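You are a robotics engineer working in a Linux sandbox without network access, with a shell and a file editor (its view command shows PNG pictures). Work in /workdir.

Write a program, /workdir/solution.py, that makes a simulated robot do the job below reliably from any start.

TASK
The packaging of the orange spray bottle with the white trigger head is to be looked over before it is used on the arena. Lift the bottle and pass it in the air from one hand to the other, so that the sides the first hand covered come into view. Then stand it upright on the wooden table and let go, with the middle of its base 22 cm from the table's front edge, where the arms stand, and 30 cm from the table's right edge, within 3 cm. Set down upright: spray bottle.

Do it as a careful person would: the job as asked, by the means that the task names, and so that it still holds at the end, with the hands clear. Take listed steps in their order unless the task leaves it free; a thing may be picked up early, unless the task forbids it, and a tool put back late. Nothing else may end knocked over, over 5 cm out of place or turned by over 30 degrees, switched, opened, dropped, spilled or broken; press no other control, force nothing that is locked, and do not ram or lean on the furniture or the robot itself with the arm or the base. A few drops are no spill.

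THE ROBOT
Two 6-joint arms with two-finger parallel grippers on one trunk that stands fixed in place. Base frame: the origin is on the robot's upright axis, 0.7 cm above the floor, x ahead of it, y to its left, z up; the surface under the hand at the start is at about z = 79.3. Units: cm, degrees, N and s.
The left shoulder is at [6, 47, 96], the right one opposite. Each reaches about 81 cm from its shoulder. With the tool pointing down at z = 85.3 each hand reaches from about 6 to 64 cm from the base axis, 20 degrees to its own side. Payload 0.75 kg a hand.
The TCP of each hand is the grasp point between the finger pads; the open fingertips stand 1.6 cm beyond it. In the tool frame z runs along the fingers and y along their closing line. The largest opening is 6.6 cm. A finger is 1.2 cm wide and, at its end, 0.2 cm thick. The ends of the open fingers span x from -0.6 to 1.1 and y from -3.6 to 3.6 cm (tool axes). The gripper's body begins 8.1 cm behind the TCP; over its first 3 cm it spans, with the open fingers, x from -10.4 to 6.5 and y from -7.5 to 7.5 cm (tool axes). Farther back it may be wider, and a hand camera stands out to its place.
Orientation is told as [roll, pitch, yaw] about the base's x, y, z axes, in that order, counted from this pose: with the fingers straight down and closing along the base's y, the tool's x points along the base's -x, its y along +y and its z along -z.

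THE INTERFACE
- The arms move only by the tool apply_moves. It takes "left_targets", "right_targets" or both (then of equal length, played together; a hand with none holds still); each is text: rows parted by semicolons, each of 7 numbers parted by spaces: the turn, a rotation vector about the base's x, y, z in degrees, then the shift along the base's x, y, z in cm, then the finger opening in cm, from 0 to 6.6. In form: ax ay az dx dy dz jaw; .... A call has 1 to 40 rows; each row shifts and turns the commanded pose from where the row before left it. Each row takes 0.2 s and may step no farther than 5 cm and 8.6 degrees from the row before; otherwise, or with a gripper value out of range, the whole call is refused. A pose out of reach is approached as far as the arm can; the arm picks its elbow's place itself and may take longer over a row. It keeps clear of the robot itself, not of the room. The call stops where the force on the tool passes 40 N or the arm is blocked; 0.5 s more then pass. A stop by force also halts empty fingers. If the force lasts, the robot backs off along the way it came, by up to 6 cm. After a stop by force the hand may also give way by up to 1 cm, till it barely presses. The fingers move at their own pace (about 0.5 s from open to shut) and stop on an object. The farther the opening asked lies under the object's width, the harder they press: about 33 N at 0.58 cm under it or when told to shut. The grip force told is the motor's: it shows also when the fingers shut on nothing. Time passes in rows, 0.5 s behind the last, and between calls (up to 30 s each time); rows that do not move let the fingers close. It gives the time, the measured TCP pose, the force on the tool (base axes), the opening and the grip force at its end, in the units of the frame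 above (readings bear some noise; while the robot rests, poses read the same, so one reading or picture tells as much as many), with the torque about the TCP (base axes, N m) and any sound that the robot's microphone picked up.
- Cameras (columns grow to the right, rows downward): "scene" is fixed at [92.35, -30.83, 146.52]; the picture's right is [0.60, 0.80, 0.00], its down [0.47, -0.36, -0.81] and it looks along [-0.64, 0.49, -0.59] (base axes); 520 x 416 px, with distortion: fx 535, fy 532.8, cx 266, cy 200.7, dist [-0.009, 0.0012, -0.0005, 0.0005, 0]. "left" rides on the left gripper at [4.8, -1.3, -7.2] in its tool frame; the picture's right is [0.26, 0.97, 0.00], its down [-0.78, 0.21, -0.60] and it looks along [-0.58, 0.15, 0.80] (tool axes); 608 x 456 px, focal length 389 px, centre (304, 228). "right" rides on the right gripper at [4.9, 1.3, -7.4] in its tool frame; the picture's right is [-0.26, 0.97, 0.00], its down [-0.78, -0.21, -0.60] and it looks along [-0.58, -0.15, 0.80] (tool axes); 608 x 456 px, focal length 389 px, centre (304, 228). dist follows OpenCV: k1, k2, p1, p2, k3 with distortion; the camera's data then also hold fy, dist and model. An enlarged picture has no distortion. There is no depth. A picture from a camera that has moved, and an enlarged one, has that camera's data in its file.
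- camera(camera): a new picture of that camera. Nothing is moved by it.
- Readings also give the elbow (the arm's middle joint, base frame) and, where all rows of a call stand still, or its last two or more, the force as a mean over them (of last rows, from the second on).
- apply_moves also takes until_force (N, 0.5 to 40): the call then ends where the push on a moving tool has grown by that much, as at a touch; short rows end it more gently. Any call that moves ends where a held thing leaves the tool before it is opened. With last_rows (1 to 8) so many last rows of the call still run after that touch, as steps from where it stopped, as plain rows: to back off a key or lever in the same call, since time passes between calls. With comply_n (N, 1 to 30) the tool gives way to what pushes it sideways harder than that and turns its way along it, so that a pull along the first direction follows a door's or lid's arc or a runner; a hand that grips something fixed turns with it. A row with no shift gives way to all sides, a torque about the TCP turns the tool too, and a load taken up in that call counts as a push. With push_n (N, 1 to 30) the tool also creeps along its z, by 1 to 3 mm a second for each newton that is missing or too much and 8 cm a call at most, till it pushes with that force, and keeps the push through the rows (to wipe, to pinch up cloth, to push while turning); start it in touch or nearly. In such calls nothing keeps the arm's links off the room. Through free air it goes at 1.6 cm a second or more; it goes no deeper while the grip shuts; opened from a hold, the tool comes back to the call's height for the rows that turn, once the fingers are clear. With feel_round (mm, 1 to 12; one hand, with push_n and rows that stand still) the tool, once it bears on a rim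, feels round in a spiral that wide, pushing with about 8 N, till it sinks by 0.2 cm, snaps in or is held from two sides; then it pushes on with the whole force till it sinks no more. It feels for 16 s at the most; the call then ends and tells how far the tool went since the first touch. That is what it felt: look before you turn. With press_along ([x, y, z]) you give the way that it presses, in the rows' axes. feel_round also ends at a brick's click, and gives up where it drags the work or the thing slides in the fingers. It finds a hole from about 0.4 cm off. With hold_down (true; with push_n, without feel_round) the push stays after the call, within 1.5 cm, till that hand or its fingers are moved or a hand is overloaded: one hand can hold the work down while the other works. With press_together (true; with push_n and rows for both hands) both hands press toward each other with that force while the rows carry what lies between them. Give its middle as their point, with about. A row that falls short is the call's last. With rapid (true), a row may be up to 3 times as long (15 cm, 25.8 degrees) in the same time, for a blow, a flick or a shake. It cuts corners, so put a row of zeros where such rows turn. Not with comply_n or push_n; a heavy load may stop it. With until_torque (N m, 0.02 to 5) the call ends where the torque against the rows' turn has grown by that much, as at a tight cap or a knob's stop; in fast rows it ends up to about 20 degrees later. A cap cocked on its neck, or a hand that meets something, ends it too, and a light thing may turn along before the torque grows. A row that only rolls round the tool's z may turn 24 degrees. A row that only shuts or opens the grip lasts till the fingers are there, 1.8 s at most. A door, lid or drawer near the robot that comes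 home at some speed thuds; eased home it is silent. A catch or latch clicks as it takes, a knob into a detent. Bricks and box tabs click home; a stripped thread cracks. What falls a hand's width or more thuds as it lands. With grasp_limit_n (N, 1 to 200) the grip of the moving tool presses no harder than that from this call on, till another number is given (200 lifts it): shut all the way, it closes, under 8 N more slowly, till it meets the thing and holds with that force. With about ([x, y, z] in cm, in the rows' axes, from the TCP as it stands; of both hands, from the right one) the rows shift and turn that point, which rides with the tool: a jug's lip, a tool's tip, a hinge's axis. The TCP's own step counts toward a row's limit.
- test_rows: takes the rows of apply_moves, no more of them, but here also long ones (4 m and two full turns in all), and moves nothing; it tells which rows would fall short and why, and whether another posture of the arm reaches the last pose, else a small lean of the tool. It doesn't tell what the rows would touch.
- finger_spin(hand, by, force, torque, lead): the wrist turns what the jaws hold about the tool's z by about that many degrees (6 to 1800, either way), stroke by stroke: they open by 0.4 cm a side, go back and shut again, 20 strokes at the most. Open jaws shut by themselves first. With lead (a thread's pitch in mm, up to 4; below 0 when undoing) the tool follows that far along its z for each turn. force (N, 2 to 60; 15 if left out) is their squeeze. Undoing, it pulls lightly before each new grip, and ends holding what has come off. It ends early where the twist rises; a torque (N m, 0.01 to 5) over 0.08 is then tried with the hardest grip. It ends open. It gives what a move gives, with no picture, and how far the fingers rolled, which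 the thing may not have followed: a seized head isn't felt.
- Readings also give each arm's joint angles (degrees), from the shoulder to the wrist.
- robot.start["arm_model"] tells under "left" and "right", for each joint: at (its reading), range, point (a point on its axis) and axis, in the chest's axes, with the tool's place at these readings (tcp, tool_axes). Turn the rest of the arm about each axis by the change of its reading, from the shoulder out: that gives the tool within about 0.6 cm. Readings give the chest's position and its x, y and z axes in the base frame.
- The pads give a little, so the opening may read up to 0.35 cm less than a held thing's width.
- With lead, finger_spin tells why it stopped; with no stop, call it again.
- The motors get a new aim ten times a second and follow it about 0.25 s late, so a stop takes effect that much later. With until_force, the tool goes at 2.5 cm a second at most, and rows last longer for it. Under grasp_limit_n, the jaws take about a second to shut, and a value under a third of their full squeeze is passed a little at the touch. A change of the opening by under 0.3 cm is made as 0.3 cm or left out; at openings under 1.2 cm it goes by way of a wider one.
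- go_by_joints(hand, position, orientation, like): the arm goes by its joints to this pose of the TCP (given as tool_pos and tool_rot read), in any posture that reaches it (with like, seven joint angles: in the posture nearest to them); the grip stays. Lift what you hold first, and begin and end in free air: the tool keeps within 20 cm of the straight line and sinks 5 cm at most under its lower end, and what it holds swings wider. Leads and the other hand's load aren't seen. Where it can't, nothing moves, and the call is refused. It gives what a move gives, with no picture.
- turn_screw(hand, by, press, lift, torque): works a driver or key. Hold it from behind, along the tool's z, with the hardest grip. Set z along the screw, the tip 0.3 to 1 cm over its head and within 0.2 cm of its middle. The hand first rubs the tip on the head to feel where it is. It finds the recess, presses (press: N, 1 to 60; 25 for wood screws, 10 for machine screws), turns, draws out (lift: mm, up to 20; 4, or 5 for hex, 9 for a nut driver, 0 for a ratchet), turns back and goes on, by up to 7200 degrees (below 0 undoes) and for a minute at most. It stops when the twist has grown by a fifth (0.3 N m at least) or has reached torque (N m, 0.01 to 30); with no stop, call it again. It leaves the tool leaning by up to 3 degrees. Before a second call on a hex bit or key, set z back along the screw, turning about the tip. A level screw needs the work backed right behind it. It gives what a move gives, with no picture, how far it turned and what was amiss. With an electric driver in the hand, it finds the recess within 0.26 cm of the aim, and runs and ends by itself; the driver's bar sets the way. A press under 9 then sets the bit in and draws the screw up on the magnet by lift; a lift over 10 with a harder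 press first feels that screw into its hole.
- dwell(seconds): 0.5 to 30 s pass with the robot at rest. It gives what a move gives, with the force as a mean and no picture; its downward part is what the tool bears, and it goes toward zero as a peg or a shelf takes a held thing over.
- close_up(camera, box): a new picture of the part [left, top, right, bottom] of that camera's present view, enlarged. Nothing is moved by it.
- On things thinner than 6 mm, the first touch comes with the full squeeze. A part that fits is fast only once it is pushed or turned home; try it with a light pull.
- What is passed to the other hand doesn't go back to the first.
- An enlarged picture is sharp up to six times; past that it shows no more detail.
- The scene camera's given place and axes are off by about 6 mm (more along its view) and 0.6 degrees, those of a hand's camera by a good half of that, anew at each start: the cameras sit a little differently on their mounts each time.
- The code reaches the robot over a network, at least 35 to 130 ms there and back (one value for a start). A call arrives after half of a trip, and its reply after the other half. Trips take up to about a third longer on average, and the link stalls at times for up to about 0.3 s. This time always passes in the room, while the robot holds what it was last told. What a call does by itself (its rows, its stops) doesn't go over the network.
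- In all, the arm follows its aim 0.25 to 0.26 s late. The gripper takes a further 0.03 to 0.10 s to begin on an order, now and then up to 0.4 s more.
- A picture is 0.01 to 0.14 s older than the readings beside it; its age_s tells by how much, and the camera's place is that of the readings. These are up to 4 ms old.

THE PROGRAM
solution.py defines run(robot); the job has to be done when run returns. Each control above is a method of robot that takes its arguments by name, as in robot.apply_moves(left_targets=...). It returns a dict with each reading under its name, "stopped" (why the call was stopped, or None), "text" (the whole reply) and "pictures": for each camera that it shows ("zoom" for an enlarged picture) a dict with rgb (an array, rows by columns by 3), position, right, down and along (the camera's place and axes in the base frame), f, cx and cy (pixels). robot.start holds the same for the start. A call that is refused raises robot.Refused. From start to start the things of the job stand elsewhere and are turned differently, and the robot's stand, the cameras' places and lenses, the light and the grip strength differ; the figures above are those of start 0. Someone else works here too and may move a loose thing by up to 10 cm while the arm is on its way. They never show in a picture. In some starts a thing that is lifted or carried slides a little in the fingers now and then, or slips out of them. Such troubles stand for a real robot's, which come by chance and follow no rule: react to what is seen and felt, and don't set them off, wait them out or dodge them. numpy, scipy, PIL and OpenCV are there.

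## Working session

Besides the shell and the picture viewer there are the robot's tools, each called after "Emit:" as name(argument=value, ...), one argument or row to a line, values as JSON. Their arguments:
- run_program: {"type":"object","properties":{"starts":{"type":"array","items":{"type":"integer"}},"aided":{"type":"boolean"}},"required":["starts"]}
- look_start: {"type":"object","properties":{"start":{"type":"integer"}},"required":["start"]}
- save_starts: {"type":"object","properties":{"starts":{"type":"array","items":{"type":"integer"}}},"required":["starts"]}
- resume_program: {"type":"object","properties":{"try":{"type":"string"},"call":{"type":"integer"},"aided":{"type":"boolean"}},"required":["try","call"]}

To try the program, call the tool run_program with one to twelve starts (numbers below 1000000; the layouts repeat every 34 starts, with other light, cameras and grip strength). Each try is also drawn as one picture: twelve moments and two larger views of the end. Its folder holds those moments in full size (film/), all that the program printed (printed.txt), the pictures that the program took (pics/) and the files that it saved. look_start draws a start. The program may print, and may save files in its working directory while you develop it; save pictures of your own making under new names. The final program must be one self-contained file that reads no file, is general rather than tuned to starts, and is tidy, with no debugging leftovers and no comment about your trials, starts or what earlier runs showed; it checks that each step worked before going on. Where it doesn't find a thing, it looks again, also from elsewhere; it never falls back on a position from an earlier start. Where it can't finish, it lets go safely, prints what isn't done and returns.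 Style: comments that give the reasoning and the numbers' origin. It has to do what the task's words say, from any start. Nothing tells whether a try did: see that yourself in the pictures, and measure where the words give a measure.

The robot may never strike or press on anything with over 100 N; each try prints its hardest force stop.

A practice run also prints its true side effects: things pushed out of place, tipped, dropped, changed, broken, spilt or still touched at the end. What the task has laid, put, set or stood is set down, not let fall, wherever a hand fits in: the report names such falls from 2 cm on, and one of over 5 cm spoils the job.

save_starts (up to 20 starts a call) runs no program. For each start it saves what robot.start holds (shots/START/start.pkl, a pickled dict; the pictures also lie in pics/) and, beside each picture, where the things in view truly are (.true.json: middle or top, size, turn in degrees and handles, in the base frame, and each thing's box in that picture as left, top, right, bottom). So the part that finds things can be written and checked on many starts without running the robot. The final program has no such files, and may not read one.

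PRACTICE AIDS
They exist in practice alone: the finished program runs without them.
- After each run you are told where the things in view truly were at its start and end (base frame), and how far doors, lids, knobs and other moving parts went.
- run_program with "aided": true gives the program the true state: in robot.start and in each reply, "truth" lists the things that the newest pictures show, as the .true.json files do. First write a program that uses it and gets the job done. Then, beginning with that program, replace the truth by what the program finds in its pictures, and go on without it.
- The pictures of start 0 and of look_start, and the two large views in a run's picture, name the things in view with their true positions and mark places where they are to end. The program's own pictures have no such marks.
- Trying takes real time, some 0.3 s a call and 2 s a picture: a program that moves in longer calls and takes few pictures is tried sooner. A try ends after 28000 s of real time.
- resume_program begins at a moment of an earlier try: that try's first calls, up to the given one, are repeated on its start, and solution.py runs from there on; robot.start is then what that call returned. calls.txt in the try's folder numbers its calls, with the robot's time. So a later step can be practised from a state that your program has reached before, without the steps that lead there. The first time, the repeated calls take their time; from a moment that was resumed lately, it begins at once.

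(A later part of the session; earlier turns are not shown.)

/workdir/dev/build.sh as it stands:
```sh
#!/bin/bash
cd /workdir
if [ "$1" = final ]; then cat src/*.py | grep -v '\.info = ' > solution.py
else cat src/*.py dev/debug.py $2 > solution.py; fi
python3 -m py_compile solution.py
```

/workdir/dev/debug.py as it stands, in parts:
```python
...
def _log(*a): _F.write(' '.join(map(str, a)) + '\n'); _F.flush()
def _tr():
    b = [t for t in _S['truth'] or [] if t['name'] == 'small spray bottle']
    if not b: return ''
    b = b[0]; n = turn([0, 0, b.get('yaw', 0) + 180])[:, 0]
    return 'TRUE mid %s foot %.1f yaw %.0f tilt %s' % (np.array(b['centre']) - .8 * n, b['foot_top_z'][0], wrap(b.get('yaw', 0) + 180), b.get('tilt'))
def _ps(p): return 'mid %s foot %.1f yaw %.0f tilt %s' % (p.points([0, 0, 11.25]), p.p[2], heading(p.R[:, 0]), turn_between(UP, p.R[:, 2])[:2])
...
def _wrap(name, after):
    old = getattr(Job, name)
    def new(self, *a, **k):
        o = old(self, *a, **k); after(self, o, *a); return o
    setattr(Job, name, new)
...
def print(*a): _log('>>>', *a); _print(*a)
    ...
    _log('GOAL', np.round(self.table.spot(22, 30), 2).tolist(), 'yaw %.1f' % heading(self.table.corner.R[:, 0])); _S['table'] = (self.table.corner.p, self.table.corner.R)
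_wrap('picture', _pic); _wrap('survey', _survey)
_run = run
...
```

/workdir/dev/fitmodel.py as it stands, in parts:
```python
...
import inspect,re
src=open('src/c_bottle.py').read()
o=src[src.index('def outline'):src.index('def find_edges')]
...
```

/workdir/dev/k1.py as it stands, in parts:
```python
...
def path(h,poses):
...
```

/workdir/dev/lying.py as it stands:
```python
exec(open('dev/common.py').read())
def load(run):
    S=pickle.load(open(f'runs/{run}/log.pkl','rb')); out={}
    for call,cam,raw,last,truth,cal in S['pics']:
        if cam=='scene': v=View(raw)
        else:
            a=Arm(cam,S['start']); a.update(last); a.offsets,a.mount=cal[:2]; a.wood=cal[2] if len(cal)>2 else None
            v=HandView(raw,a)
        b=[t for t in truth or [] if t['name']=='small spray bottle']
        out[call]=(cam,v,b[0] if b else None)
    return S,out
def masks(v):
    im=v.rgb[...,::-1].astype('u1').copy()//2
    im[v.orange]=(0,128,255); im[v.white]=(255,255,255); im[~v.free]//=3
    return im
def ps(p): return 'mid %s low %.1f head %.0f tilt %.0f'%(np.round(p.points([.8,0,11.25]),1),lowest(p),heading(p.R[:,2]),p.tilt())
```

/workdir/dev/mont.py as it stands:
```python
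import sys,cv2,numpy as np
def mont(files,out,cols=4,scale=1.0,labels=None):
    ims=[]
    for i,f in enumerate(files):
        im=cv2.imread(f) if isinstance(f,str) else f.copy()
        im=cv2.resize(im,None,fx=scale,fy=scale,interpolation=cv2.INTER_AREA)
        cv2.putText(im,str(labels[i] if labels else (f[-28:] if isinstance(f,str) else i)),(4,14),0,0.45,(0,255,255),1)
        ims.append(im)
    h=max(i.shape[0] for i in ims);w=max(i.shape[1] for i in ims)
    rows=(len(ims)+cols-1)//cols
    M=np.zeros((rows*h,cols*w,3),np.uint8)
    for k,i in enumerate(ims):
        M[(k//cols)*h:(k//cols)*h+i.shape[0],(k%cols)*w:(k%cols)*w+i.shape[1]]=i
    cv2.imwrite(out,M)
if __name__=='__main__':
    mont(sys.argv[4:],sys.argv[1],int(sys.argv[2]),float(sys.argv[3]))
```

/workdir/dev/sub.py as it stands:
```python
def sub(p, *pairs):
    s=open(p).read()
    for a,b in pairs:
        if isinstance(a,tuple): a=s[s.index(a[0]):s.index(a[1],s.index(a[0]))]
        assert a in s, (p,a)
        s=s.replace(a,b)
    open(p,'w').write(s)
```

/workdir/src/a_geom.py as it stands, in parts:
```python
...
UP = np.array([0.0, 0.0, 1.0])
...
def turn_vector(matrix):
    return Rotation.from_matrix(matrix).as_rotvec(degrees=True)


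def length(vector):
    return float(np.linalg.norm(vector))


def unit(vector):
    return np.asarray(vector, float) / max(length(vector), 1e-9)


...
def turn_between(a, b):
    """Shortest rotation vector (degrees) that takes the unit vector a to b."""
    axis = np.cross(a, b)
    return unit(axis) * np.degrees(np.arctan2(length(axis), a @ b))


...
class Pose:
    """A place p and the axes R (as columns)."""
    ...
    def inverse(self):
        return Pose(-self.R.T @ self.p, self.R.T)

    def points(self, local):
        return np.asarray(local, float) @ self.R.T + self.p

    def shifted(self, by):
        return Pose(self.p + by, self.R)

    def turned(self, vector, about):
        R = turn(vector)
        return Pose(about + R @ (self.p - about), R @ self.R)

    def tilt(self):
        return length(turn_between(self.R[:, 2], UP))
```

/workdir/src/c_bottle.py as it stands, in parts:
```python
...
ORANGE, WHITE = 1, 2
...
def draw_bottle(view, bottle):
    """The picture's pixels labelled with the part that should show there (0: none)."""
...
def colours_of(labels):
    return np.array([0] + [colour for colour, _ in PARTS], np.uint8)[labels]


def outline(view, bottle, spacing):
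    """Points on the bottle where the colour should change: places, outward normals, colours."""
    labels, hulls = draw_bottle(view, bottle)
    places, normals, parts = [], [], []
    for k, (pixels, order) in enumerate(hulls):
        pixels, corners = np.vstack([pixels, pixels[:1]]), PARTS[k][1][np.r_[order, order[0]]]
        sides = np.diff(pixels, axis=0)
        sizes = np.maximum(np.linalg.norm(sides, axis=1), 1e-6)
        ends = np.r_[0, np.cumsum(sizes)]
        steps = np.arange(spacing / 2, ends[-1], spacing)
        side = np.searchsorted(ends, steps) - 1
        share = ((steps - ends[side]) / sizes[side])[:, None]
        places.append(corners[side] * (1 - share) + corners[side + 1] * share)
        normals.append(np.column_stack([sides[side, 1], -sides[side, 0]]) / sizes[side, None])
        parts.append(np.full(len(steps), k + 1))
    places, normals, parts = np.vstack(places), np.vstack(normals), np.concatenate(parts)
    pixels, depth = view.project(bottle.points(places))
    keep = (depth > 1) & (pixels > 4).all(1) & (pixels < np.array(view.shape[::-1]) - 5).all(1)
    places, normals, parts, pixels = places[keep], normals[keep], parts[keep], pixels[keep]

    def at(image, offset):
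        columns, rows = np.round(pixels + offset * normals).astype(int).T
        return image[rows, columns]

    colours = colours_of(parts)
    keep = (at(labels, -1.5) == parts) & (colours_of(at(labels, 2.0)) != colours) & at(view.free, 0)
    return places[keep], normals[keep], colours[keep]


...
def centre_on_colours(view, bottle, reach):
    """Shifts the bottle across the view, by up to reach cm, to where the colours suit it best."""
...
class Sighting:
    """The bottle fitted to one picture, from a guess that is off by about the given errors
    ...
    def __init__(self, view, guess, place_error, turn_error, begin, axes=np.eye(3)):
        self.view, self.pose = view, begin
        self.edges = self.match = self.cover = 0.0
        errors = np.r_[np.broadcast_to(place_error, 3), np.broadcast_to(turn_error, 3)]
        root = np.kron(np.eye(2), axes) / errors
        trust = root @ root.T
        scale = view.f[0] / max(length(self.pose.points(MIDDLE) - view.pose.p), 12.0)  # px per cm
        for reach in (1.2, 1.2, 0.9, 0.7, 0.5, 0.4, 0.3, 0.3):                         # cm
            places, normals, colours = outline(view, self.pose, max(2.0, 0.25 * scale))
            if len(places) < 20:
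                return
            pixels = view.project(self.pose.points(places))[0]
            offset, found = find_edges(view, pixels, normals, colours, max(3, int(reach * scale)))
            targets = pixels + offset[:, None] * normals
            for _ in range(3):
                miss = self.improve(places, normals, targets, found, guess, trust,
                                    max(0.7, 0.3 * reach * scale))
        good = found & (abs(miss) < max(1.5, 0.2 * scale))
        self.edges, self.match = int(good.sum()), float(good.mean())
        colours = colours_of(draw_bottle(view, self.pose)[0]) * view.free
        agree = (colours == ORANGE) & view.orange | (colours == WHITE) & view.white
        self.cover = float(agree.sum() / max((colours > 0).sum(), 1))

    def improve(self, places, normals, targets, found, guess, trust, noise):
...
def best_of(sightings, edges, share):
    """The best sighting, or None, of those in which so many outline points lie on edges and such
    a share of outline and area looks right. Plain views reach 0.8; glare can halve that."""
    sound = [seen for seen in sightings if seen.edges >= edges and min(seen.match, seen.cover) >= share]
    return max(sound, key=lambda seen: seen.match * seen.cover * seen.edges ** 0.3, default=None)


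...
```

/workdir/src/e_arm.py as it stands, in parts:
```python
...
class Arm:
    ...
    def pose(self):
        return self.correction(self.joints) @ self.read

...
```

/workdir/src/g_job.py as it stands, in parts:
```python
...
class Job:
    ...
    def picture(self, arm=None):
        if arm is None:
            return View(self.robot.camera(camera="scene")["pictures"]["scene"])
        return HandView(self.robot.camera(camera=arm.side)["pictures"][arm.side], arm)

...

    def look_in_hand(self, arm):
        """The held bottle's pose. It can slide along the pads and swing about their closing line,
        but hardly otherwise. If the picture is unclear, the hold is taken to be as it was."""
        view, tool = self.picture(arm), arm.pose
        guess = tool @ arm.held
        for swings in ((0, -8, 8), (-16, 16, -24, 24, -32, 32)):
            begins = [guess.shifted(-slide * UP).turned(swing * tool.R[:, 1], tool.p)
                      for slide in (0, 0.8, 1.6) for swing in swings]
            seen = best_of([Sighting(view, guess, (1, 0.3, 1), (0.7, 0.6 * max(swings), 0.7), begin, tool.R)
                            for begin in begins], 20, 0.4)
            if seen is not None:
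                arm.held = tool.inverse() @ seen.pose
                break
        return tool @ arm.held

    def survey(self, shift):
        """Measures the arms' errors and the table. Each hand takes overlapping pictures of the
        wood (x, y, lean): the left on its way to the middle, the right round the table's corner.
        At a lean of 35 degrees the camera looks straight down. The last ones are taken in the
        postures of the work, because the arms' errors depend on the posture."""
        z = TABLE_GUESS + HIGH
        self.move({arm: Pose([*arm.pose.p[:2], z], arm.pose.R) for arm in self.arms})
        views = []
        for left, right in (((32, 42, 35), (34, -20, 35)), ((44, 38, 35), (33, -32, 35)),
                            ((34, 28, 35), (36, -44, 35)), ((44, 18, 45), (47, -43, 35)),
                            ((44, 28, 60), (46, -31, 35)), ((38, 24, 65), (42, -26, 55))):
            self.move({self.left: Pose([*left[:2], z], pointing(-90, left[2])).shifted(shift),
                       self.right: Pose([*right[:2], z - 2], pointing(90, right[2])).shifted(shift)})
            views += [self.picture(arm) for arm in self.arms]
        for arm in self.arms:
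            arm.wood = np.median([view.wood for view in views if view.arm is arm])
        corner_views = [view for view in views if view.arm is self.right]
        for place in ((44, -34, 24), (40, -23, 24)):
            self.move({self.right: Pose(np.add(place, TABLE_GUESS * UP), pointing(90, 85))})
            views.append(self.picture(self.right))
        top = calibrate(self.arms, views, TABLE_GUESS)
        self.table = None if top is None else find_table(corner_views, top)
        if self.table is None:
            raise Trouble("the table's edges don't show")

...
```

```bash
cd /workdir && cat > dev/ends.py <<'E'
# lines: start strip_x strip_y strip_turn end_x end_y end_turn
import sys,numpy as np
for l in sys.stdin:
    s,sx,sy,st,x,y,t=map(float,l.split()); a=np.radians(st+90); n=np.radians(t+180)
    R=np.array([[np.cos(a),-np.sin(a)],[np.sin(a),np.cos(a)]])
    p=(np.array([x,y])-.85*np.array([np.cos(n),np.sin(n)])-(sx,sy))@R+(13.8,75)
    print(int(s),'front %.1f right %.1f  off %.1f'%(*p,np.hypot(*(p-(22,30)))))
E
python3 dev/ends.py <<'E'
57 37.7 33.7 -89 46.1 -10.1 -106
58 41.0 27.5 -89 49.4 -15.2 -116
59 36.7 31.9 -91 43.6 -12.0 -96
61 38.1 32.6 -85 49.6 -10.3 -115
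62 39.8 38.4 -85 52.0 -5.0 -115
63 39.2 34.5 -87 49.6 -9.2 -115
64 41.0 33.2 -87 51.1 -10.5 -116
65 42.6 33.8 -89 51.6 -9.5 -115
66 45.4 21.2 -97 47.5 -23.7 -106
67 43.1 30.7 -90 51.1 -13.4 -115
E
cut -c1-170 runs/024_start62/calls.txt | sed -n '68,125p'; ls runs/024_start62/pics | grep png | tr '\n' ' ' | cut -c1-1500
```

```text
57 front 21.2 right 30.2  off 0.9
58 front 21.1 right 31.4  off 1.7
59 front 21.4 right 30.4  off 0.7
61 front 21.1 right 30.5  off 1.0
62 front 21.7 right 30.0  off 0.3
63 front 21.5 right 30.1  off 0.5
64 front 21.2 right 30.1  off 0.8
65 front 21.7 right 30.8  off 0.9
66 front 21.2 right 29.9  off 0.8
67 front 21.4 right 30.1  off 0.6
68 82.9 s camera
69 84.6 s apply_moves
70 86.6 s apply_moves
71 87.8 s apply_moves
72 87.8 s camera
73 90.6 s apply_moves
74 90.6 s camera
75 92.2 s apply_moves
76 93.4 s apply_moves
77 94.3 s apply_moves
78 94.4 s camera
79 95.7 s apply_moves
80 96.9 s apply_moves
81 97.8 s apply_moves
82 97.9 s camera
83 99.2 s apply_moves
84 100.4 s apply_moves
85 101.5 s apply_moves
86 102.7 s apply_moves
87 103.8 s apply_moves
88 105.0 s apply_moves
89 105.0 s camera
90 106.1 s apply_moves
91 107.5 s apply_moves
92 109.5 s apply_moves
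93 111.5 s apply_moves
94 111.7 s camera
95 114.1 s apply_moves
96 116.7 s apply_moves
97 116.7 s camera
98 120.3 s apply_moves
99 122.3 s apply_moves
100 122.3 s camera
101 124.0 s apply_moves
102 124.0 s camera
103 125.8 s apply_moves
104 125.9 s camera
105 127.3 s apply_moves
106 127.3 s camera
107 130.4 s apply_moves
108 131.9 s apply_moves
109 132.0 s camera
110 133.5 s apply_moves
111 134.7 s apply_moves
112 134.7 s camera
113 136.5 s apply_moves
114 137.5 s apply_moves
115 137.5 s camera
116 138.9 s apply_moves
117 140.0 s apply_moves
118 140.1 s camera
119 141.4 s apply_moves
120 142.6 s apply_moves
121 143.7 s apply_moves
122 144.9 s apply_moves
123 146.0 s apply_moves
124 147.2 s apply_moves
125 147.3 s camera
000_left.png 000_right.png 000_scene.png 004_left.png 005_right.png 007_left.png 008_right.png 010_left.png 011_right.png 014_left.png 015_right.png 017_left.png 018_right.png 020_left.png 021_right.png 024_right.png 026_right.png 027_scene.png 030_left.png 033_left.png 035_left.png 039_left.png 050_scene.png 053_left.png 055_left.png 058_left.png 061_left.png 065_left.png 069_left.png 071_right.png 074_right.png 076_right.png 079_right.png 084_right.png 087_right.png 091_right.png 096_right.png 104_right.png 110_right.png 114_scene.png 117_right.png 120_right.png 122_right.png 124_right.png 128_right.png 131_right.png 134_right.png 138_right.png 145_right.png 151_right.png 155_scene.png 158_right.png 160_right.png 164_right.png 166_right.png 169_right.png 173_right.png 175_right.png 184_right.png 189_right.png 193_scene.png 196_right.png 199_right.png 203_right.png 205_right.png 208_right.png 211_right.png 213_right.png 223_right.png 229_right.png 
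```

View /workdir/runs/024_start62/film.png

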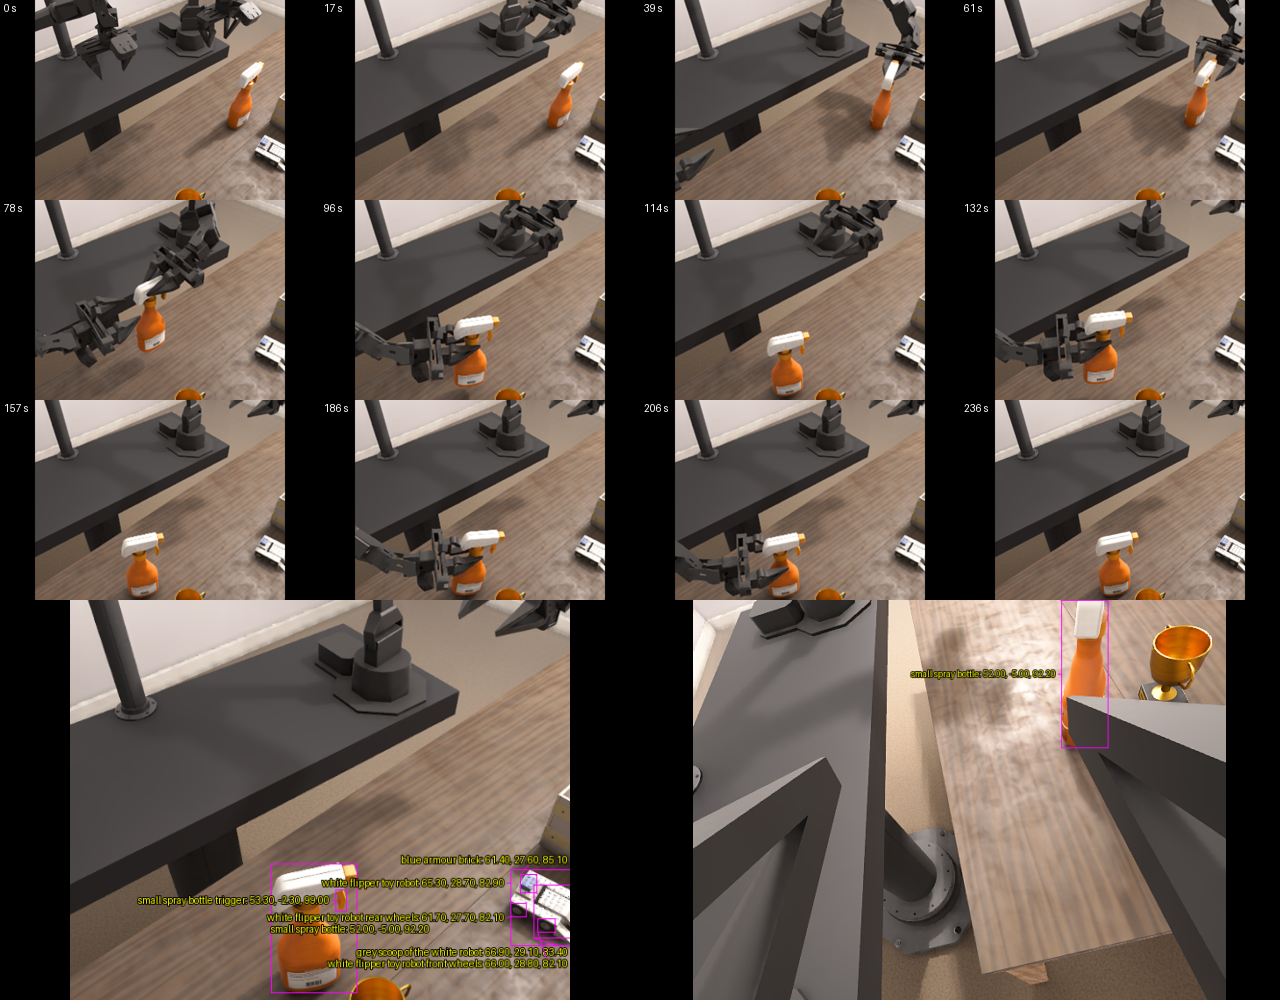

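```bash
cd /workdir && cp solution.py /tmp/final_024.py && dev/build.sh && python3 dev/mont.py /tmp/m.jpg 4 0.6 runs/024_start62/pics/{091,096,104,110,134,138,145,151}_right.png
```

```text
(no output)
```

Emit:
run_program(
  starts=[62],
  aided=true,
)

```text
start 62: the program ran to its end; ended at 135 s after 116 calls; force stops 0; side effects: none; picture: runs/025_start62/film.png
truly, at the start (base frame, cm): small spray bottle middle [48.9, 31.4, 92.2], turned -85.0 degrees; table front strip top [39.8, 38.4, 81.0], turned -85.0 degrees; small spray bottle trigger middle [48.7, 34.4, 99.0], turned to -0.0 degrees (shut 0.0, open 20.0); blue armour brick middle [61.4, 27.6, 85.1], turned 15.0 degrees; white flipper toy robot rear wheels middle [61.7, 27.7, 82.1], turned to -0.0 degrees (shut 0.0, open 360.0); white flipper toy robot middle [65.3, 28.7, 82.9], turned 15.0 degrees; grey scoop of the white robot middle [66.9, 29.1, 83.4], turned to -0.0 degrees (shut 0.0, open 70.0); white flipper toy robot front wheels middle [66.0, 28.8, 82.1], turned to -0.0 degrees (shut 0.0, open 360.0); trophy cup middle [63.6, -4.8, 86.2], turned -95.0 degrees
truly, at the end (base frame, cm): small spray bottle middle [51.3, -6.0, 92.2], turned -115.0 degrees; table front strip top [39.8, 38.4, 81.0], turned -85.0 degrees; blue armour brick middle [61.4, 27.6, 85.1], turned 15.0 degrees; small spray bottle trigger middle [52.6, -3.3, 99.0], turned to -0.0 degrees (shut 0.0, open 20.0); white flipper toy robot rear wheels middle [61.7, 27.7, 82.1], turned to -0.0 degrees (shut 0.0, open 360.0); white flipper toy robot middle [65.3, 28.7, 82.9], turned 15.0 degrees; grey scoop of the white robot middle [66.9, 29.1, 83.4], turned to -0.0 degrees (shut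 0.0, open 70.0); white flipper toy robot front wheels middle [66.0, 28.8, 82.1], turned to -0.0 degrees (shut 0.0, open 360.0)
truly, parts that move: small spray bottle trigger turns from 0 (shut) to 20 (open) degrees: -0 at the start, -0 to -0 on the way, -0 at the end; white flipper toy robot rear wheels turns from 0 (shut) to 360 (open) degrees: -0 at the start, -0 to -0 on the way, -0 at the end; grey scoop of the white robot turns from 0 (shut) to 70 (open) degrees: -0 at the start, -0 to -0 on the way, -0 at the end; white flipper toy robot front wheels turns from 0 (shut) to 360 (open) degrees: -0 at the start, -0 to -0 on the way, -0 at the end; red score dial turns from 0 (shut) to 200 (open) degrees: 0 at the start, 0 to 0 on the way, 0 at the end; blue score dial turns from 0 (shut) to 200 (open) degrees: 0 at the start, 0 to 0 on the way, 0 at the end; green flipper toy robot rear wheels turns from 0 (shut) to 360 (open) degrees: -0 at the start, -0 to -0 on the way, -0 at the end
The bottle stands 21.1 cm from the front edge and 27.9 cm from the right edge.
Trouble: the bottle doesn't stand as it should
The bottle stands 21.4 cm from the front edge and 29.0 cm from the right edge.
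Done: the bottle was passed from hand to hand and stands at its place.
```

View /tmp/m.jpg

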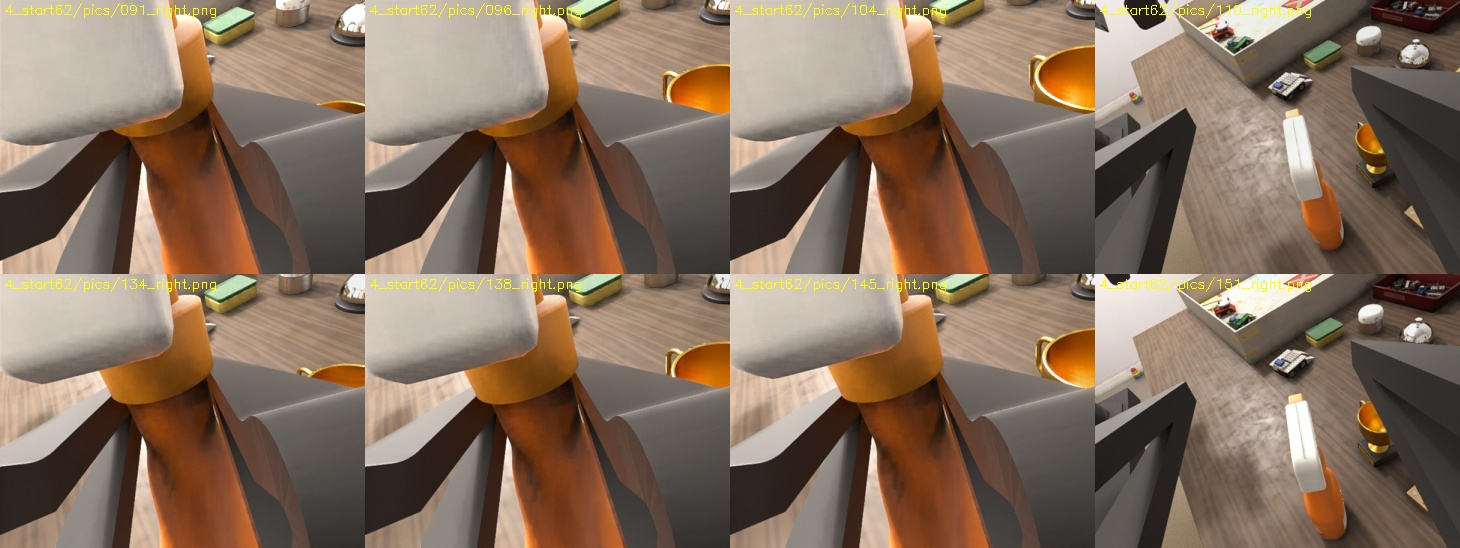

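```bash
cd /workdir && grep -E "look|>>>" runs/025_start62/log.txt | sed -n '8,40p' | cut -c1-190; echo; grep -E "look|>>>" runs/022_start16/log.txt | tail -11 | cut -c1-190
```

```text
  look 42 right  185 0.90 0.94 mid [ 42.5  -1.2 100.1] foot 88.9 yaw 89 tilt [-0.2 -0.9] tcp [-11.7   0.4  20. ] | TRUE mid [42.7 -0.5 99.7] foot 88.3 yaw 89 tilt 2
  look 45 right  130 0.74 0.94 mid [ 42.4  -1.  100. ] foot 88.7 yaw 89 tilt [-0.7 -0.9] tcp [-5.9 -0.1 16.4] | TRUE mid [42.7 -0.5 99.7] foot 88.3 yaw 89 tilt 2
  look 47 right  116 0.74 0.95 mid [ 42.5  -0.9 100. ] foot 88.7 yaw 90 tilt [-0.8 -1.1] tcp [-0.1 -0.1 14.8] | TRUE mid [42.7 -0.5 99.7] foot 88.3 yaw 89 tilt 2
  look 50 right  29 0.50 0.97 mid [42.4 -1.2 99.9] foot 88.6 yaw 89 tilt [-2.  -1.3] tcp [ 0.4 -0.3 15. ] | TRUE mid [42.5 -0.5 99.7] foot 88.3 yaw 89 tilt 1
  look 54 right  27 0.45 0.95 mid [42.3 -1.1 99.3] foot 88.0 yaw 90 tilt [-2.3 -1. ] tcp [ 0.4 -0.3 14.9] | TRUE mid [42.5 -0.5 99. ] foot 87.6 yaw 89 tilt 2
  look 56 right BAD 21 0.36 0.94 mid [50.7 -5.7 97.6] foot 86.4 yaw 66 tilt [ 0.3 -0.8] tcp [ 0.4 -0.3 14.8] | TRUE mid [51.  -5.3 97.3] foot 86.0 yaw 65 tilt 1
  look 56 right  25 0.56 0.88 mid [50.7 -5.7 97.6] foot 86.4 yaw 66 tilt [ 4.9 -2.9] tcp [ 0.7 -0.3 14.9] | TRUE mid [51.  -5.3 97.3] foot 86.0 yaw 65 tilt 1
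  look 61 right  26 0.57 0.86 mid [51.1 -6.  97.4] foot 86.2 yaw 65 tilt [ 0.1 -0.5] tcp [ 0.7 -0.3 14.9] | TRUE mid [51.4 -5.7 97. ] foot 85.4 yaw 65 tilt 5
  look 66 right  23 0.52 0.84 mid [50.9 -6.  95. ] foot 83.8 yaw 65 tilt [-0.   0.2] tcp [ 0.8 -0.3 14.5] | TRUE mid [50.9 -6.1 94.3] foot 82.4 yaw 64 tilt 9
  look 74 right  23 0.53 0.85 mid [51.4 -6.  93.1] foot 81.9 yaw 65 tilt [ 1.2 -1. ] tcp [ 0.8 -0.3 14.5] | TRUE mid [51.5 -6.1 92.4] foot 80.6 yaw 64 tilt 8
  look 79 right  226 0.93 0.94 mid [50.3 -8.3 93. ] foot 81.7 yaw 66 tilt [0.5 0.1] tcp [-7.8 -0.6 34.1] | TRUE mid [50.8 -7.9 92.2] foot 81.0 yaw 65 tilt 1
>>> The bottle stands 21.1 cm from the front edge and 27.9 cm from the right edge.
>>> Trouble: the bottle doesn't stand as it should
  look 82 scene  239 0.93 0.82 mid [50.6 -7.7 94.2] foot 82.9 yaw 65 tilt [1.4 0. ] tcp  | TRUE mid [50.8 -7.9 92.2] foot 81.0 yaw 65 tilt 1
  look 85 right  177 0.86 0.94 mid [50.4 -8.5 92.7] foot 81.4 yaw 66 tilt [ 1.  -0.2] tcp [-11.8   0.4  19.8] | TRUE mid [50.8 -7.9 92.2] foot 81.0 yaw 65 tilt 1
  look 87 right  140 0.82 0.93 mid [50.4 -8.3 92.6] foot 81.3 yaw 66 tilt [ 1.  -0.1] tcp [-6.3  0.  16.1] | TRUE mid [50.8 -7.9 92.2] foot 81.0 yaw 65 tilt 1
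  look 89 right  113 0.72 0.95 mid [50.5 -8.2 92.6] foot 81.4 yaw 66 tilt [0.1 0.1] tcp [-0.   0.  14.6] | TRUE mid [50.8 -7.9 92.2] foot 81.0 yaw 65 tilt 1
  look 92 right BAD 23 0.33 0.95 mid [50.4 -8.  92.7] foot 81.4 yaw 65 tilt [0.4 0.1] tcp [ 0.2 -0.3 14.6] | TRUE mid [50.7 -7.8 92.2] foot 81.0 yaw 65 tilt 0
  look 92 right  22 0.49 0.86 mid [50.3 -8.2 92.7] foot 81.5 yaw 65 tilt [ 6.3 -2.6] tcp [ 0.7 -0.3 14.6] | TRUE mid [50.7 -7.8 92.2] foot 81.0 yaw 65 tilt 0
  look 95 right  28 0.50 0.94 mid [ 50.8  -7.4 100.2] foot 89.0 yaw 66 tilt [ 4.6 -2. ] tcp [-0.  -0.3 14.6] | TRUE mid [51.  -7.5 99.7] foot 88.3 yaw 66 tilt 2
  look 98 right  29 0.50 0.95 mid [51.  -6.  97.6] foot 86.4 yaw 65 tilt [-0.1 -0.3] tcp [-0.  -0.3 14.5] | TRUE mid [51.1 -6.2 97. ] foot 85.4 yaw 65 tilt 4
  look 100 right  29 0.47 0.94 mid [51.2 -5.9 95.4] foot 84.1 yaw 65 tilt [ 0.3 -0.6] tcp [-0.1 -0.3 14.5] | TRUE mid [51.3 -6.1 94.8] foot 83.2 yaw 65 tilt 4
  look 109 right  25 0.40 0.93 mid [51.1 -5.7 93. ] foot 81.7 yaw 65 tilt [ 1.7 -1.3] tcp [-0.2 -0.3 14.5] | TRUE mid [51.2 -6.  92.3] foot 80.8 yaw 65 tilt 3
  look 114 right  212 0.91 0.93 mid [50.5 -7.2 92.9] foot 81.7 yaw 65 tilt [0.1 0.4] tcp [-10.   -0.2  34.4] | TRUE mid [51.  -6.7 92.2] foot 81.0 yaw 65 tilt 0
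>>> The bottle stands 21.4 cm from the front edge and 29.0 cm from the right edge.
>>> Done: the bottle was passed from hand to hand and stands at its place.

  look 47 right  173 0.84 0.93 mid [40.7 -0.4 97.3] foot 86.1 yaw 88 tilt [0.9 0.7] tcp [-12.2   0.7  19.9] | TRUE mid [40.9 -0.2 97.1] foot 85.8 yaw 88 tilt 1
  look 50 right  130 0.72 0.94 mid [40.7 -0.3 97.2] foot 86.0 yaw 89 tilt [0.5 0.9] tcp [-5.9 -0.1 16.3] | TRUE mid [40.9 -0.2 97.1] foot 85.8 yaw 88 tilt 1
  look 52 right  139 0.85 0.96 mid [40.7 -0.2 97.3] foot 86.0 yaw 88 tilt [-0.1  0.8] tcp [ 0.2  0.1 14.7] | TRUE mid [40.9 -0.2 97.1] foot 85.8 yaw 88 tilt 1
  look 54 right  63 0.72 0.97 mid [40.7 -0.3 97.2] foot 85.9 yaw 88 tilt [-0.6  0.6] tcp [ 0.3  0.2 14.6] | TRUE mid [41.  -0.2 97.1] foot 85.8 yaw 88 tilt 1
  look 58 right  64 0.71 0.97 mid [40.7 -0.2 96.7] foot 85.5 yaw 88 tilt [-0.9  0.8] tcp [ 0.3  0.1 14.6] | TRUE mid [41.  -0.2 96.6] foot 85.3 yaw 88 tilt 1
  look 61 right  40 0.43 0.95 mid [ 47.  -16.7  95.4] foot 84.2 yaw 74 tilt [ 0.5 -0.3] tcp [ 0.3  0.1 14.6] | TRUE mid [ 47.2 -16.6  95.4] foot 84.1 yaw 75 tilt 1
  look 64 right  35 0.44 0.83 mid [ 46.6 -17.1  92.8] foot 81.6 yaw 75 tilt [1.8 0.2] tcp [ 0.8  0.1 14.4] | TRUE mid [ 46.9 -17.   92.2] foot 80.5 yaw 75 tilt 6
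  look 71 right  35 0.41 0.83 mid [ 46.8 -17.   91.2] foot 80.0 yaw 75 tilt [ 3.4 -0.2] tcp [ 0.8  0.1 14.4] | TRUE mid [ 47.1 -17.   90.5] foot 78.8 yaw 75 tilt 5
  look 76 right  192 0.79 0.92 mid [ 46.2 -18.   90.7] foot 79.5 yaw 75 tilt [-0.   0.1] tcp [-10.   -0.5  34.4] | TRUE mid [ 46.7 -17.9  90.4] foot 79.1 yaw 75 tilt 0
>>> The bottle stands 21.4 cm from the front edge and 28.4 cm from the right edge.
>>> Done: the bottle was passed from hand to hand and stands at its place.
```

```bash
cd /workdir && cat > dev/inhand.py <<'E'
# builds sequences of in-hand views: (run, cam, held before the grip, [(call, view, truth)])
exec(open('/workdir/dev/lying.py').read())
def seqs(run):
    S,V=load(run); looks={l[0]:l for l in S['looks'] or [] if l[7]}; out=[]; cur={}; last={}
    for c,(cam,v,b) in V.items():
        if cam=='scene': continue
        if v.arm.width>3.5:
            cur.pop(cam,None)
            if c in looks: last[cam]=Pose(*looks[c][1:3])
        elif v.arm.width>2.1 and cam in last:
            if cam not in cur: cur[cam]=[]; out.append((run,cam,v.arm.pose.inverse()@last[cam],cur[cam]))
            cur[cam].append((c,v,b))
    return out
RUNS=[d[5:] for d in sorted(glob.glob('runs/01[2-9]_*')+glob.glob('runs/02*_*')) if glob.glob(d+'/log.pkl')]
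E
cat > /tmp/t2.py <<'E'
exec(open('/workdir/dev/inhand.py').read())
from multiprocessing import Pool
cv2.setNumThreads(1)
def one(run):
    try: Q=seqs(run)
    except Exception as e: return []
    o=[]
    for run,cam,held,L in Q:
        ch=[]
        for (c0,a,_),(c1,b,_) in zip(L,L[1:]):
            near=cv2.dilate(draw_bottle(a,a.arm.pose@held)[0],np.ones((31,31)))>0; near&=a.free
            ch.append(int(1000*(((a.orange^b.orange)|(a.white^b.white))&near).sum()/max(near.sum(),1)))
        o.append('%s%d:%s'%(cam[0],L[0][0],','.join(map(str,ch))))
    return [run+' '+' '.join(o)]
for o in Pool(4).map(one,RUNS):
    for l in o: print(l)
E
OMP_NUM_THREADS=1 python3 /tmp/t2.py | tail -42;  python3 dev/mont.py /tmp/m.jpg 4 0.6 runs/025_start62/fit_{047,050,056,066}_right.jpg runs/022_start16/fit_{058,061,064}_right.jpg runs/022_start12/fit_036_left.jpg
```

```text
014_start4 l34:24,9 r49:43,50,36,87
014_start5 l32:111,74 r46:53,63,30,57
014_start6 l36:151,91 r51:9,72,41,61
014_start7 l33:119,60 r47:22,76,22,52
015_start0 l46:255,44
015_start4 l61:453,88 l95: l112: l131:453,94 l164:112,145 r178:31,84,37,67
015_start6 
016_start0 l92:181,301 l132:306,99 l166:29,106,14,73 l211:13,15 r225:33,58,24,115
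016_start10 l45:38,62 r59:29,51,32,83
016_start22 
016_start5 l60:352,47 l92:59,88 l139:73,71 r153:29,62,33,81
016_start6 r47:213,321 r155:245,76 r192:119,82,258,164,99
016_start7 l143:309,286 l180:175,2 l227:32,16 r241:16,67,21,61
017_start0 l65:375,104 l96:92,81,35,50 l138:56,113 l200:60,46 r215:23,54,30,93
017_start1 l48:247,52 l82: l97:55,70,2,86 l134:150,181 r147:26,75,146,120
017_start15 l63: l167:483,98 l198:123,33 r213:33,67,33,78
017_start6 
017_start7 r49:89,11 r75:264,57 r110:89,45,31,94
018_start0 l48:363,105 l84:24,37,17,36 l127:57,45,48,64 l168:47,96 l215:61,41 r229:22,76,20,95
018_start15 l46:540,101 l75:
018_start4 l48:541,78
018_start6 r48: r67: r88:378,71 r124:76,56,46,83
021_start1 l34:108,189 r48:34,58,30,93
021_start11 l34:10,11 r48:19,55,44,106
021_start15 l35:148,90 r49:22,78,39,87
021_start2 l33:63,95 r47:38,141,33,58
021_start8 l33:21,5 r49:23,37,36,74
021_start9 l35:79,319 r50:21,62,31,68
022_start12 l33:65,124 r47:49,81,30,67
022_start14 l34:67,99 r48:31,71,25,73
022_start16 l36:30,24 r54:26,78,50,39
022_start17 l34:22,8 r50:30,69,20,55
022_start18 l33:18,22 r48:32,71,54,103
022_start19 l34:3,25 r48:27,131,43,60
022_start20 l34:95,184 r48:22,73,23,74
022_start21 l33: l50: l65:11,34 r79:38,81,123,85
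022_start3 l34: l52:147,41 r66:37,76,25,90
022_start4 l35: l55:
023_start16 
023_start17 l48:192,55,66,88 l89:38,43 r103:25,74,18,56
023_start4 l45:365,23,21,64 l86: l103: l120:25,8 r134:52,62,23,39
025_start62 l34:51,98 r50:31,71,32,92,42 r92:81,28,20,69
```

View /tmp/m.jpg

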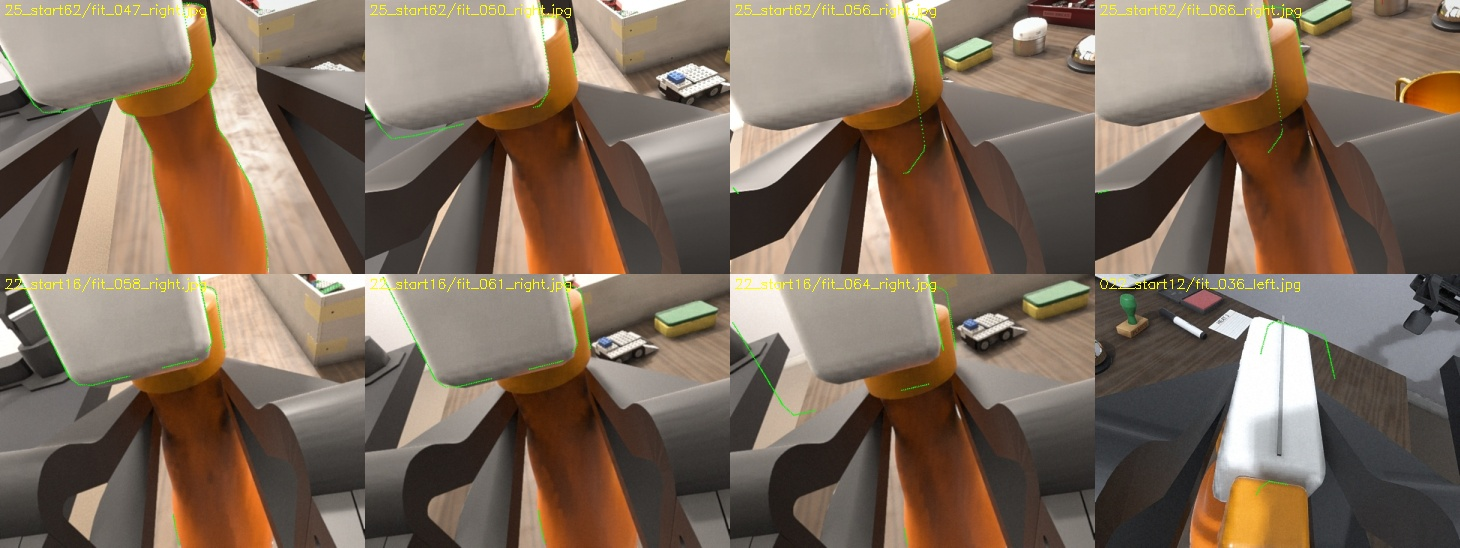

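```bash
cd /workdir && python3 - <<'E'
import sys; sys.path.insert(0,'dev')
from sub import sub
sub('src/c_bottle.py',
('''        colours = colours_of(draw_bottle(view, self.pose)[0]) * view.free
        agree = (colours == ORANGE) & view.orange | (colours == WHITE) & view.white
        self.cover = float(agree.sum() / max((colours > 0).sum(), 1))
''','''        self.cover = cover(view, self.pose)
'''),
('''def outline(view, bottle, spacing):''','''def cover(view, bottle):
    """The share of the bottle's area in which the picture has the right colour."""
    colours = colours_of(draw_bottle(view, bottle)[0]) * view.free
    agree = (colours == ORANGE) & view.orange | (colours == WHITE) & view.white
    return float(agree.sum() / max((colours > 0).sum(), 1))


def outline(view, bottle, spacing):'''))
E
cat > /tmp/t3.py <<'E'
exec(open('/workdir/dev/inhand.py').read())
from multiprocessing import Pool
cv2.setNumThreads(1)
def fits(view,guess,tool,swings):
    begins=[guess.shifted(-slide*UP).turned(swing*tool.R[:,1],tool.p) for slide in (0,.8,1.6) for swing in swings]
    return [Sighting(view,guess,(1,.3,1),(.7,.6*max(swings),.7),b,tool.R) for b in begins]
def step(view,held,mode):
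    tool=view.arm.pose; guess=tool@held; c=cover(view,guess)
    if mode=='none': return held,c
    for swings in ((0,-8,8),(-16,16,-24,24,-32,32)):
        ss=fits(view,guess,tool,swings)
        if mode!='old': ss=[s for s in ss if s.cover>=c+mode]
        s=best_of(ss,20,.4)
        if s: return tool.inverse()@s.pose,c
    return held,c
MODES=('none','old',-.02,0,.02)
def one(run):
    try: Q=seqs(run)
    except Exception as e: return []
    o=[]
    for run,cam,held0,L in Q:
        lying=(L[0][1].arm.pose@held0).tilt()>30
        if not lying and cam=='left':
            # the closing fingers square the head
            y=held0.R[:,2]; a=held0.R[:,1]; b=unit(np.array([0,1.,0])-y*y[1]); b*=np.sign(a@b); held0=held0.turned(turn_between(a,b),held0.p) if length(turn_between(a,b))>7 else held0
        R={}
        for m in MODES:
            held=held0; r=[]
            for c,v,b in L:
                held,cv=step(v,held,m); p=v.arm.pose@held
                r.append((c,p.tilt()-(b.get('tilt') or 0) if b else np.nan,p.points([.8,0,11.25])[2]-b['centre'][2] if b else np.nan,cv))
            R[m]=np.array(r)
        o.append((run,cam,lying,R))
    return o
A=sum(Pool(4).map(one,RUNS),[]); pickle.dump(A,open('/tmp/A.pkl','wb'))
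for name,f in (('left',lambda a:a[1]=='left' and not a[2]),('right',lambda a:a[1]=='right' and not a[2]),('lying',lambda a:a[2])):
    for m in MODES:
        B=[a for a in A if f(a)]
        t=abs(np.concatenate([a[3][m][:,1] for a in B])); z=abs(np.concatenate([a[3][m][:,2]-a[3]['none'][0,2] for a in B]))
        print(name,m,len(t),'tilt>3:',(t>3).sum(),'>5:',(t>5).sum(),'max %.1f'%np.nanmax(t),'| z>.5:',(z>.5).sum(),'max %.1f'%np.nanmax(z))
E
OMP_NUM_THREADS=1 python3 /tmp/t3.py
```

```text
left none 318 tilt>3: 6 >5: 0 max 4.3 | z>.5: 12 max 1.3
left old 318 tilt>3: 7 >5: 0 max 3.9 | z>.5: 4 max 0.9
left -0.02 318 tilt>3: 6 >5: 0 max 3.9 | z>.5: 6 max 1.3
left 0 318 tilt>3: 14 >5: 0 max 4.4 | z>.5: 7 max 1.3
left 0.02 318 tilt>3: 9 >5: 0 max 4.5 | z>.5: 8 max 1.3
right none 207 tilt>3: 10 >5: 3 max 6.5 | z>.5: 1 max 0.5
right old 207 tilt>3: 18 >5: 8 max 8.7 | z>.5: 9 max 0.8
right -0.02 207 tilt>3: 8 >5: 3 max 8.7 | z>.5: 8 max 0.8
right 0 207 tilt>3: 14 >5: 1 max 8.8 | z>.5: 6 max 0.8
right 0.02 207 tilt>3: 16 >5: 1 max 5.1 | z>.5: 10 max 0.7
lying none 70 tilt>3: 28 >5: 19 max 17.5 | z>.5: 5 max 1.0
lying old 70 tilt>3: 15 >5: 11 max 17.6 | z>.5: 7 max 1.2
lying -0.02 70 tilt>3: 15 >5: 11 max 17.6 | z>.5: 7 max 1.2
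lying 0 70 tilt>3: 14 >5: 11 max 17.6 | z>.5: 5 max 1.1
lying 0.02 70 tilt>3: 16 >5: 13 max 17.6 | z>.5: 6 max 0.9
```

```bash
cd /workdir && python3 - <<'E'
import pickle,numpy as np
np.set_printoptions(precision=1,suppress=True,linewidth=200)
for run,cam,ly,R in pickle.load(open('/tmp/A.pkl','rb')):
    if not ly and (max(np.nanmax(abs(R[m][:,1])) for m in ('none',-.02))>3.6 or np.nanmax(abs(R['none'][:,2]-R['none'][0,2]))>.6):
        print(run,cam,R['none'][:,0].astype(int),'cov',(R['none'][:,3]*100).astype(int),'\n    none t',R['none'][:,1],'z',R['none'][:,2]-R['none'][0,2],' new t',R[-.02][:,1],'z',R[-.02][:,2]-R['none'][0,2])
E
```

```text
013_start13 left [33 36 43 57 61 70] cov [77 61 12 81 86 85] 
    none t [ 0.  -4.1 -3.6 -3.9 -1.7 -2.9] z [0.  0.2 0.2 0.1 0.2 0.1]  new t [-0.1 -3.9 -3.7 -3.1 -2.6 -1.8] z [0.1 0.2 0.2 0.1 0.1 0. ]
013_start15 left [ 80  83  86  98 101 111] cov [92 93 74 75 76 75] 
    none t [ 0.3 -0.7 -1.5 -1.5 -1.7  0.1] z [0.  0.1 1.1 1.1 1.1 1. ]  new t [ 0.4 -0.1 -1.4 -1.4 -2.4 -1.2] z [-0.   0.   0.1  0.1  0.2 -0.1]
014_start1 left [52 55 58] cov [93 93 78] 
    none t [-0.1  1.1  1.8] z [0.  0.1 0.8]  new t [-0.3  0.5  1. ] z [0.1 0.1 0.2]
014_start13 left [33 36 41] cov [78 86 89] 
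    none t [ 0.  -4.3 -3. ] z [0.  0.2 0.1]  new t [ 0.4 -3.4 -2.4] z [-0.   0.1  0. ]
015_start4 left [164 166 170] cov [90 94 86] 
    none t [3.2 1.3 3.8] z [0.  0.3 0.9]  new t [1.5 1.1 0.8] z [0.3 0.1 0.2]
016_start6 right [192 195 200 202 204 212] cov [89 88 91 72 69 72] 
    none t [-0.6 -0.5 -0.9 -6.5  3.4  6.1] z [ 0.  -0.1 -0.1  0.5  0.5  0.5]  new t [ 2.2  2.1 -2.5 -8.7 -2.5 -2.2] z [-0.6 -0.7 -0.8 -0.2 -0.3 -0.4]
017_start1 left [134 137 139] cov [82 86 90] 
    none t [ 1.1 -1.1 -0.9] z [0.  0.1 1.3]  new t [ 1.6 -0.3 -0.5] z [-0.1  0.   1.3]
017_start1 right [147 151 156 159 169] cov [94 94 95 85 80] 
    none t [ 0.3  0.9 -1.1 -3.6 -0.7] z [ 0.   0.1 -0.1  0.2  0.2]  new t [ 1.   2.  -1.5 -4.7 -1.9] z [-0.1 -0.2 -0.3 -0.   0. ]
021_start1 left [34 37 40] cov [82 87 90] 
    none t [ 1.1 -0.6  0.8] z [0.  0.  1.3]  new t [ 1.9  0.5 -0.8] z [-0.1  0.   1.3]
021_start15 left [35 38 41] cov [95 81 71] 
    none t [ 0.3 -2.5 -2.6] z [0.  0.8 1.3]  new t [ 1.2 -2.  -3.6] z [-0.1  0.2  0.2]
021_start2 right [47 51 54 57 65] cov [95 94 86 84 83] 
    none t [ 0.3  0.8 -4.8 -2.5 -0.1] z [ 0.  -0.  -0.   0.1  0.1]  new t [ 0.3  0.9 -3.8 -3.5 -2.2] z [-0.1 -0.1 -0.  -0.  -0. ]
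022_start16 right [54 58 61 64 71] cov [95 95 95 92 92] 
    none t [-0.2  0.1 -0.3 -5.1 -3.5] z [ 0.  -0.  -0.1  0.4  0.4]  new t [-0.1  1.2 -0.5 -4.7 -4.5] z [-0.1 -0.1 -0.2  0.3  0.3]
022_start20 left [34 37 40] cov [85 89 95] 
    none t [ 1.3 -1.  -1.9] z [0.  0.1 0.9]  new t [ 1.5 -0.5 -2.5] z [-0.1 -0.   0.8]
025_start62 right [50 54 56 61 66 74] cov [93 92 92 92 87 88] 
    none t [ 0.3 -0.3 -0.1 -0.  -3.6 -4.2] z [0.  0.  0.1 0.1 0.1 0.1]  new t [ 1.4  0.5 -0.5  0.3 -5.3 -5.9] z [-0.1 -0.   0.   0.1  0.5  0.6]
```

```bash
cd /workdir && python3 - <<'E'
import sys; sys.path.insert(0,'dev')
from sub import sub
sub('src/g_job.py',
(("    def look_in_hand(self, arm):","    def survey(self"),'''    def look_in_hand(self, arm):
        """The held bottle's pose. It can swing about the pads' closing line, which shows best from
        afar, and slide along the pads, which shows best from the hand. Where a picture is unclear,
        the hold is taken to be as it was."""
        tool, hinge, swings = arm.pose, arm.pose.R[:, 1], range(-32, 33, 8)
        bottle, view = tool @ arm.held, self.picture()
        begins = [centre_on_colours(view, bottle.turned(swing * hinge, tool.p), 4) for swing in swings]
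        seen = best_of([Sighting(view, bottle, 3, (1, 15, 1), begin, tool.R) for begin in begins], 80, 0.55)
        if seen is not None:
            bottle = bottle.turned(turn_vector(seen.pose.R @ bottle.R.T) @ hinge * hinge, tool.p)
            swings = [0]
        view, turn_error = self.picture(arm), (0.7, 0.7 + 0.3 * max(swings), 0.7)
        begins = [bottle.shifted(-slide * UP).turned(swing * hinge, tool.p)
                  for slide in (0, 0.8, 1.6) for swing in swings]
        fits = [Sighting(view, bottle, (1, 0.3, 1), turn_error, begin, tool.R) for begin in begins]
        # So near, few edges show and they can mislead: the colours must suit as well as before.
        least = cover(view, bottle) - 0.02
        seen = best_of([fit for fit in fits if fit.cover > least], 20, 0.4)
        arm.held = tool.inverse() @ (bottle if seen is None else seen.pose)
        return tool @ arm.held

'''))
sub('dev/debug.py',("_wrap('picture', _pic);","_wrap('look_in_hand', lambda self, o, arm: _log('  HELD', _S['calls'], arm.side, 'tilt %.1f' % o.tilt(), _ps(o), 'tcp', arm.held.inverse().p, '|', _tr()))\n_wrap('picture', _pic);"))
E
dev/build.sh
```

```text
(no output)
```

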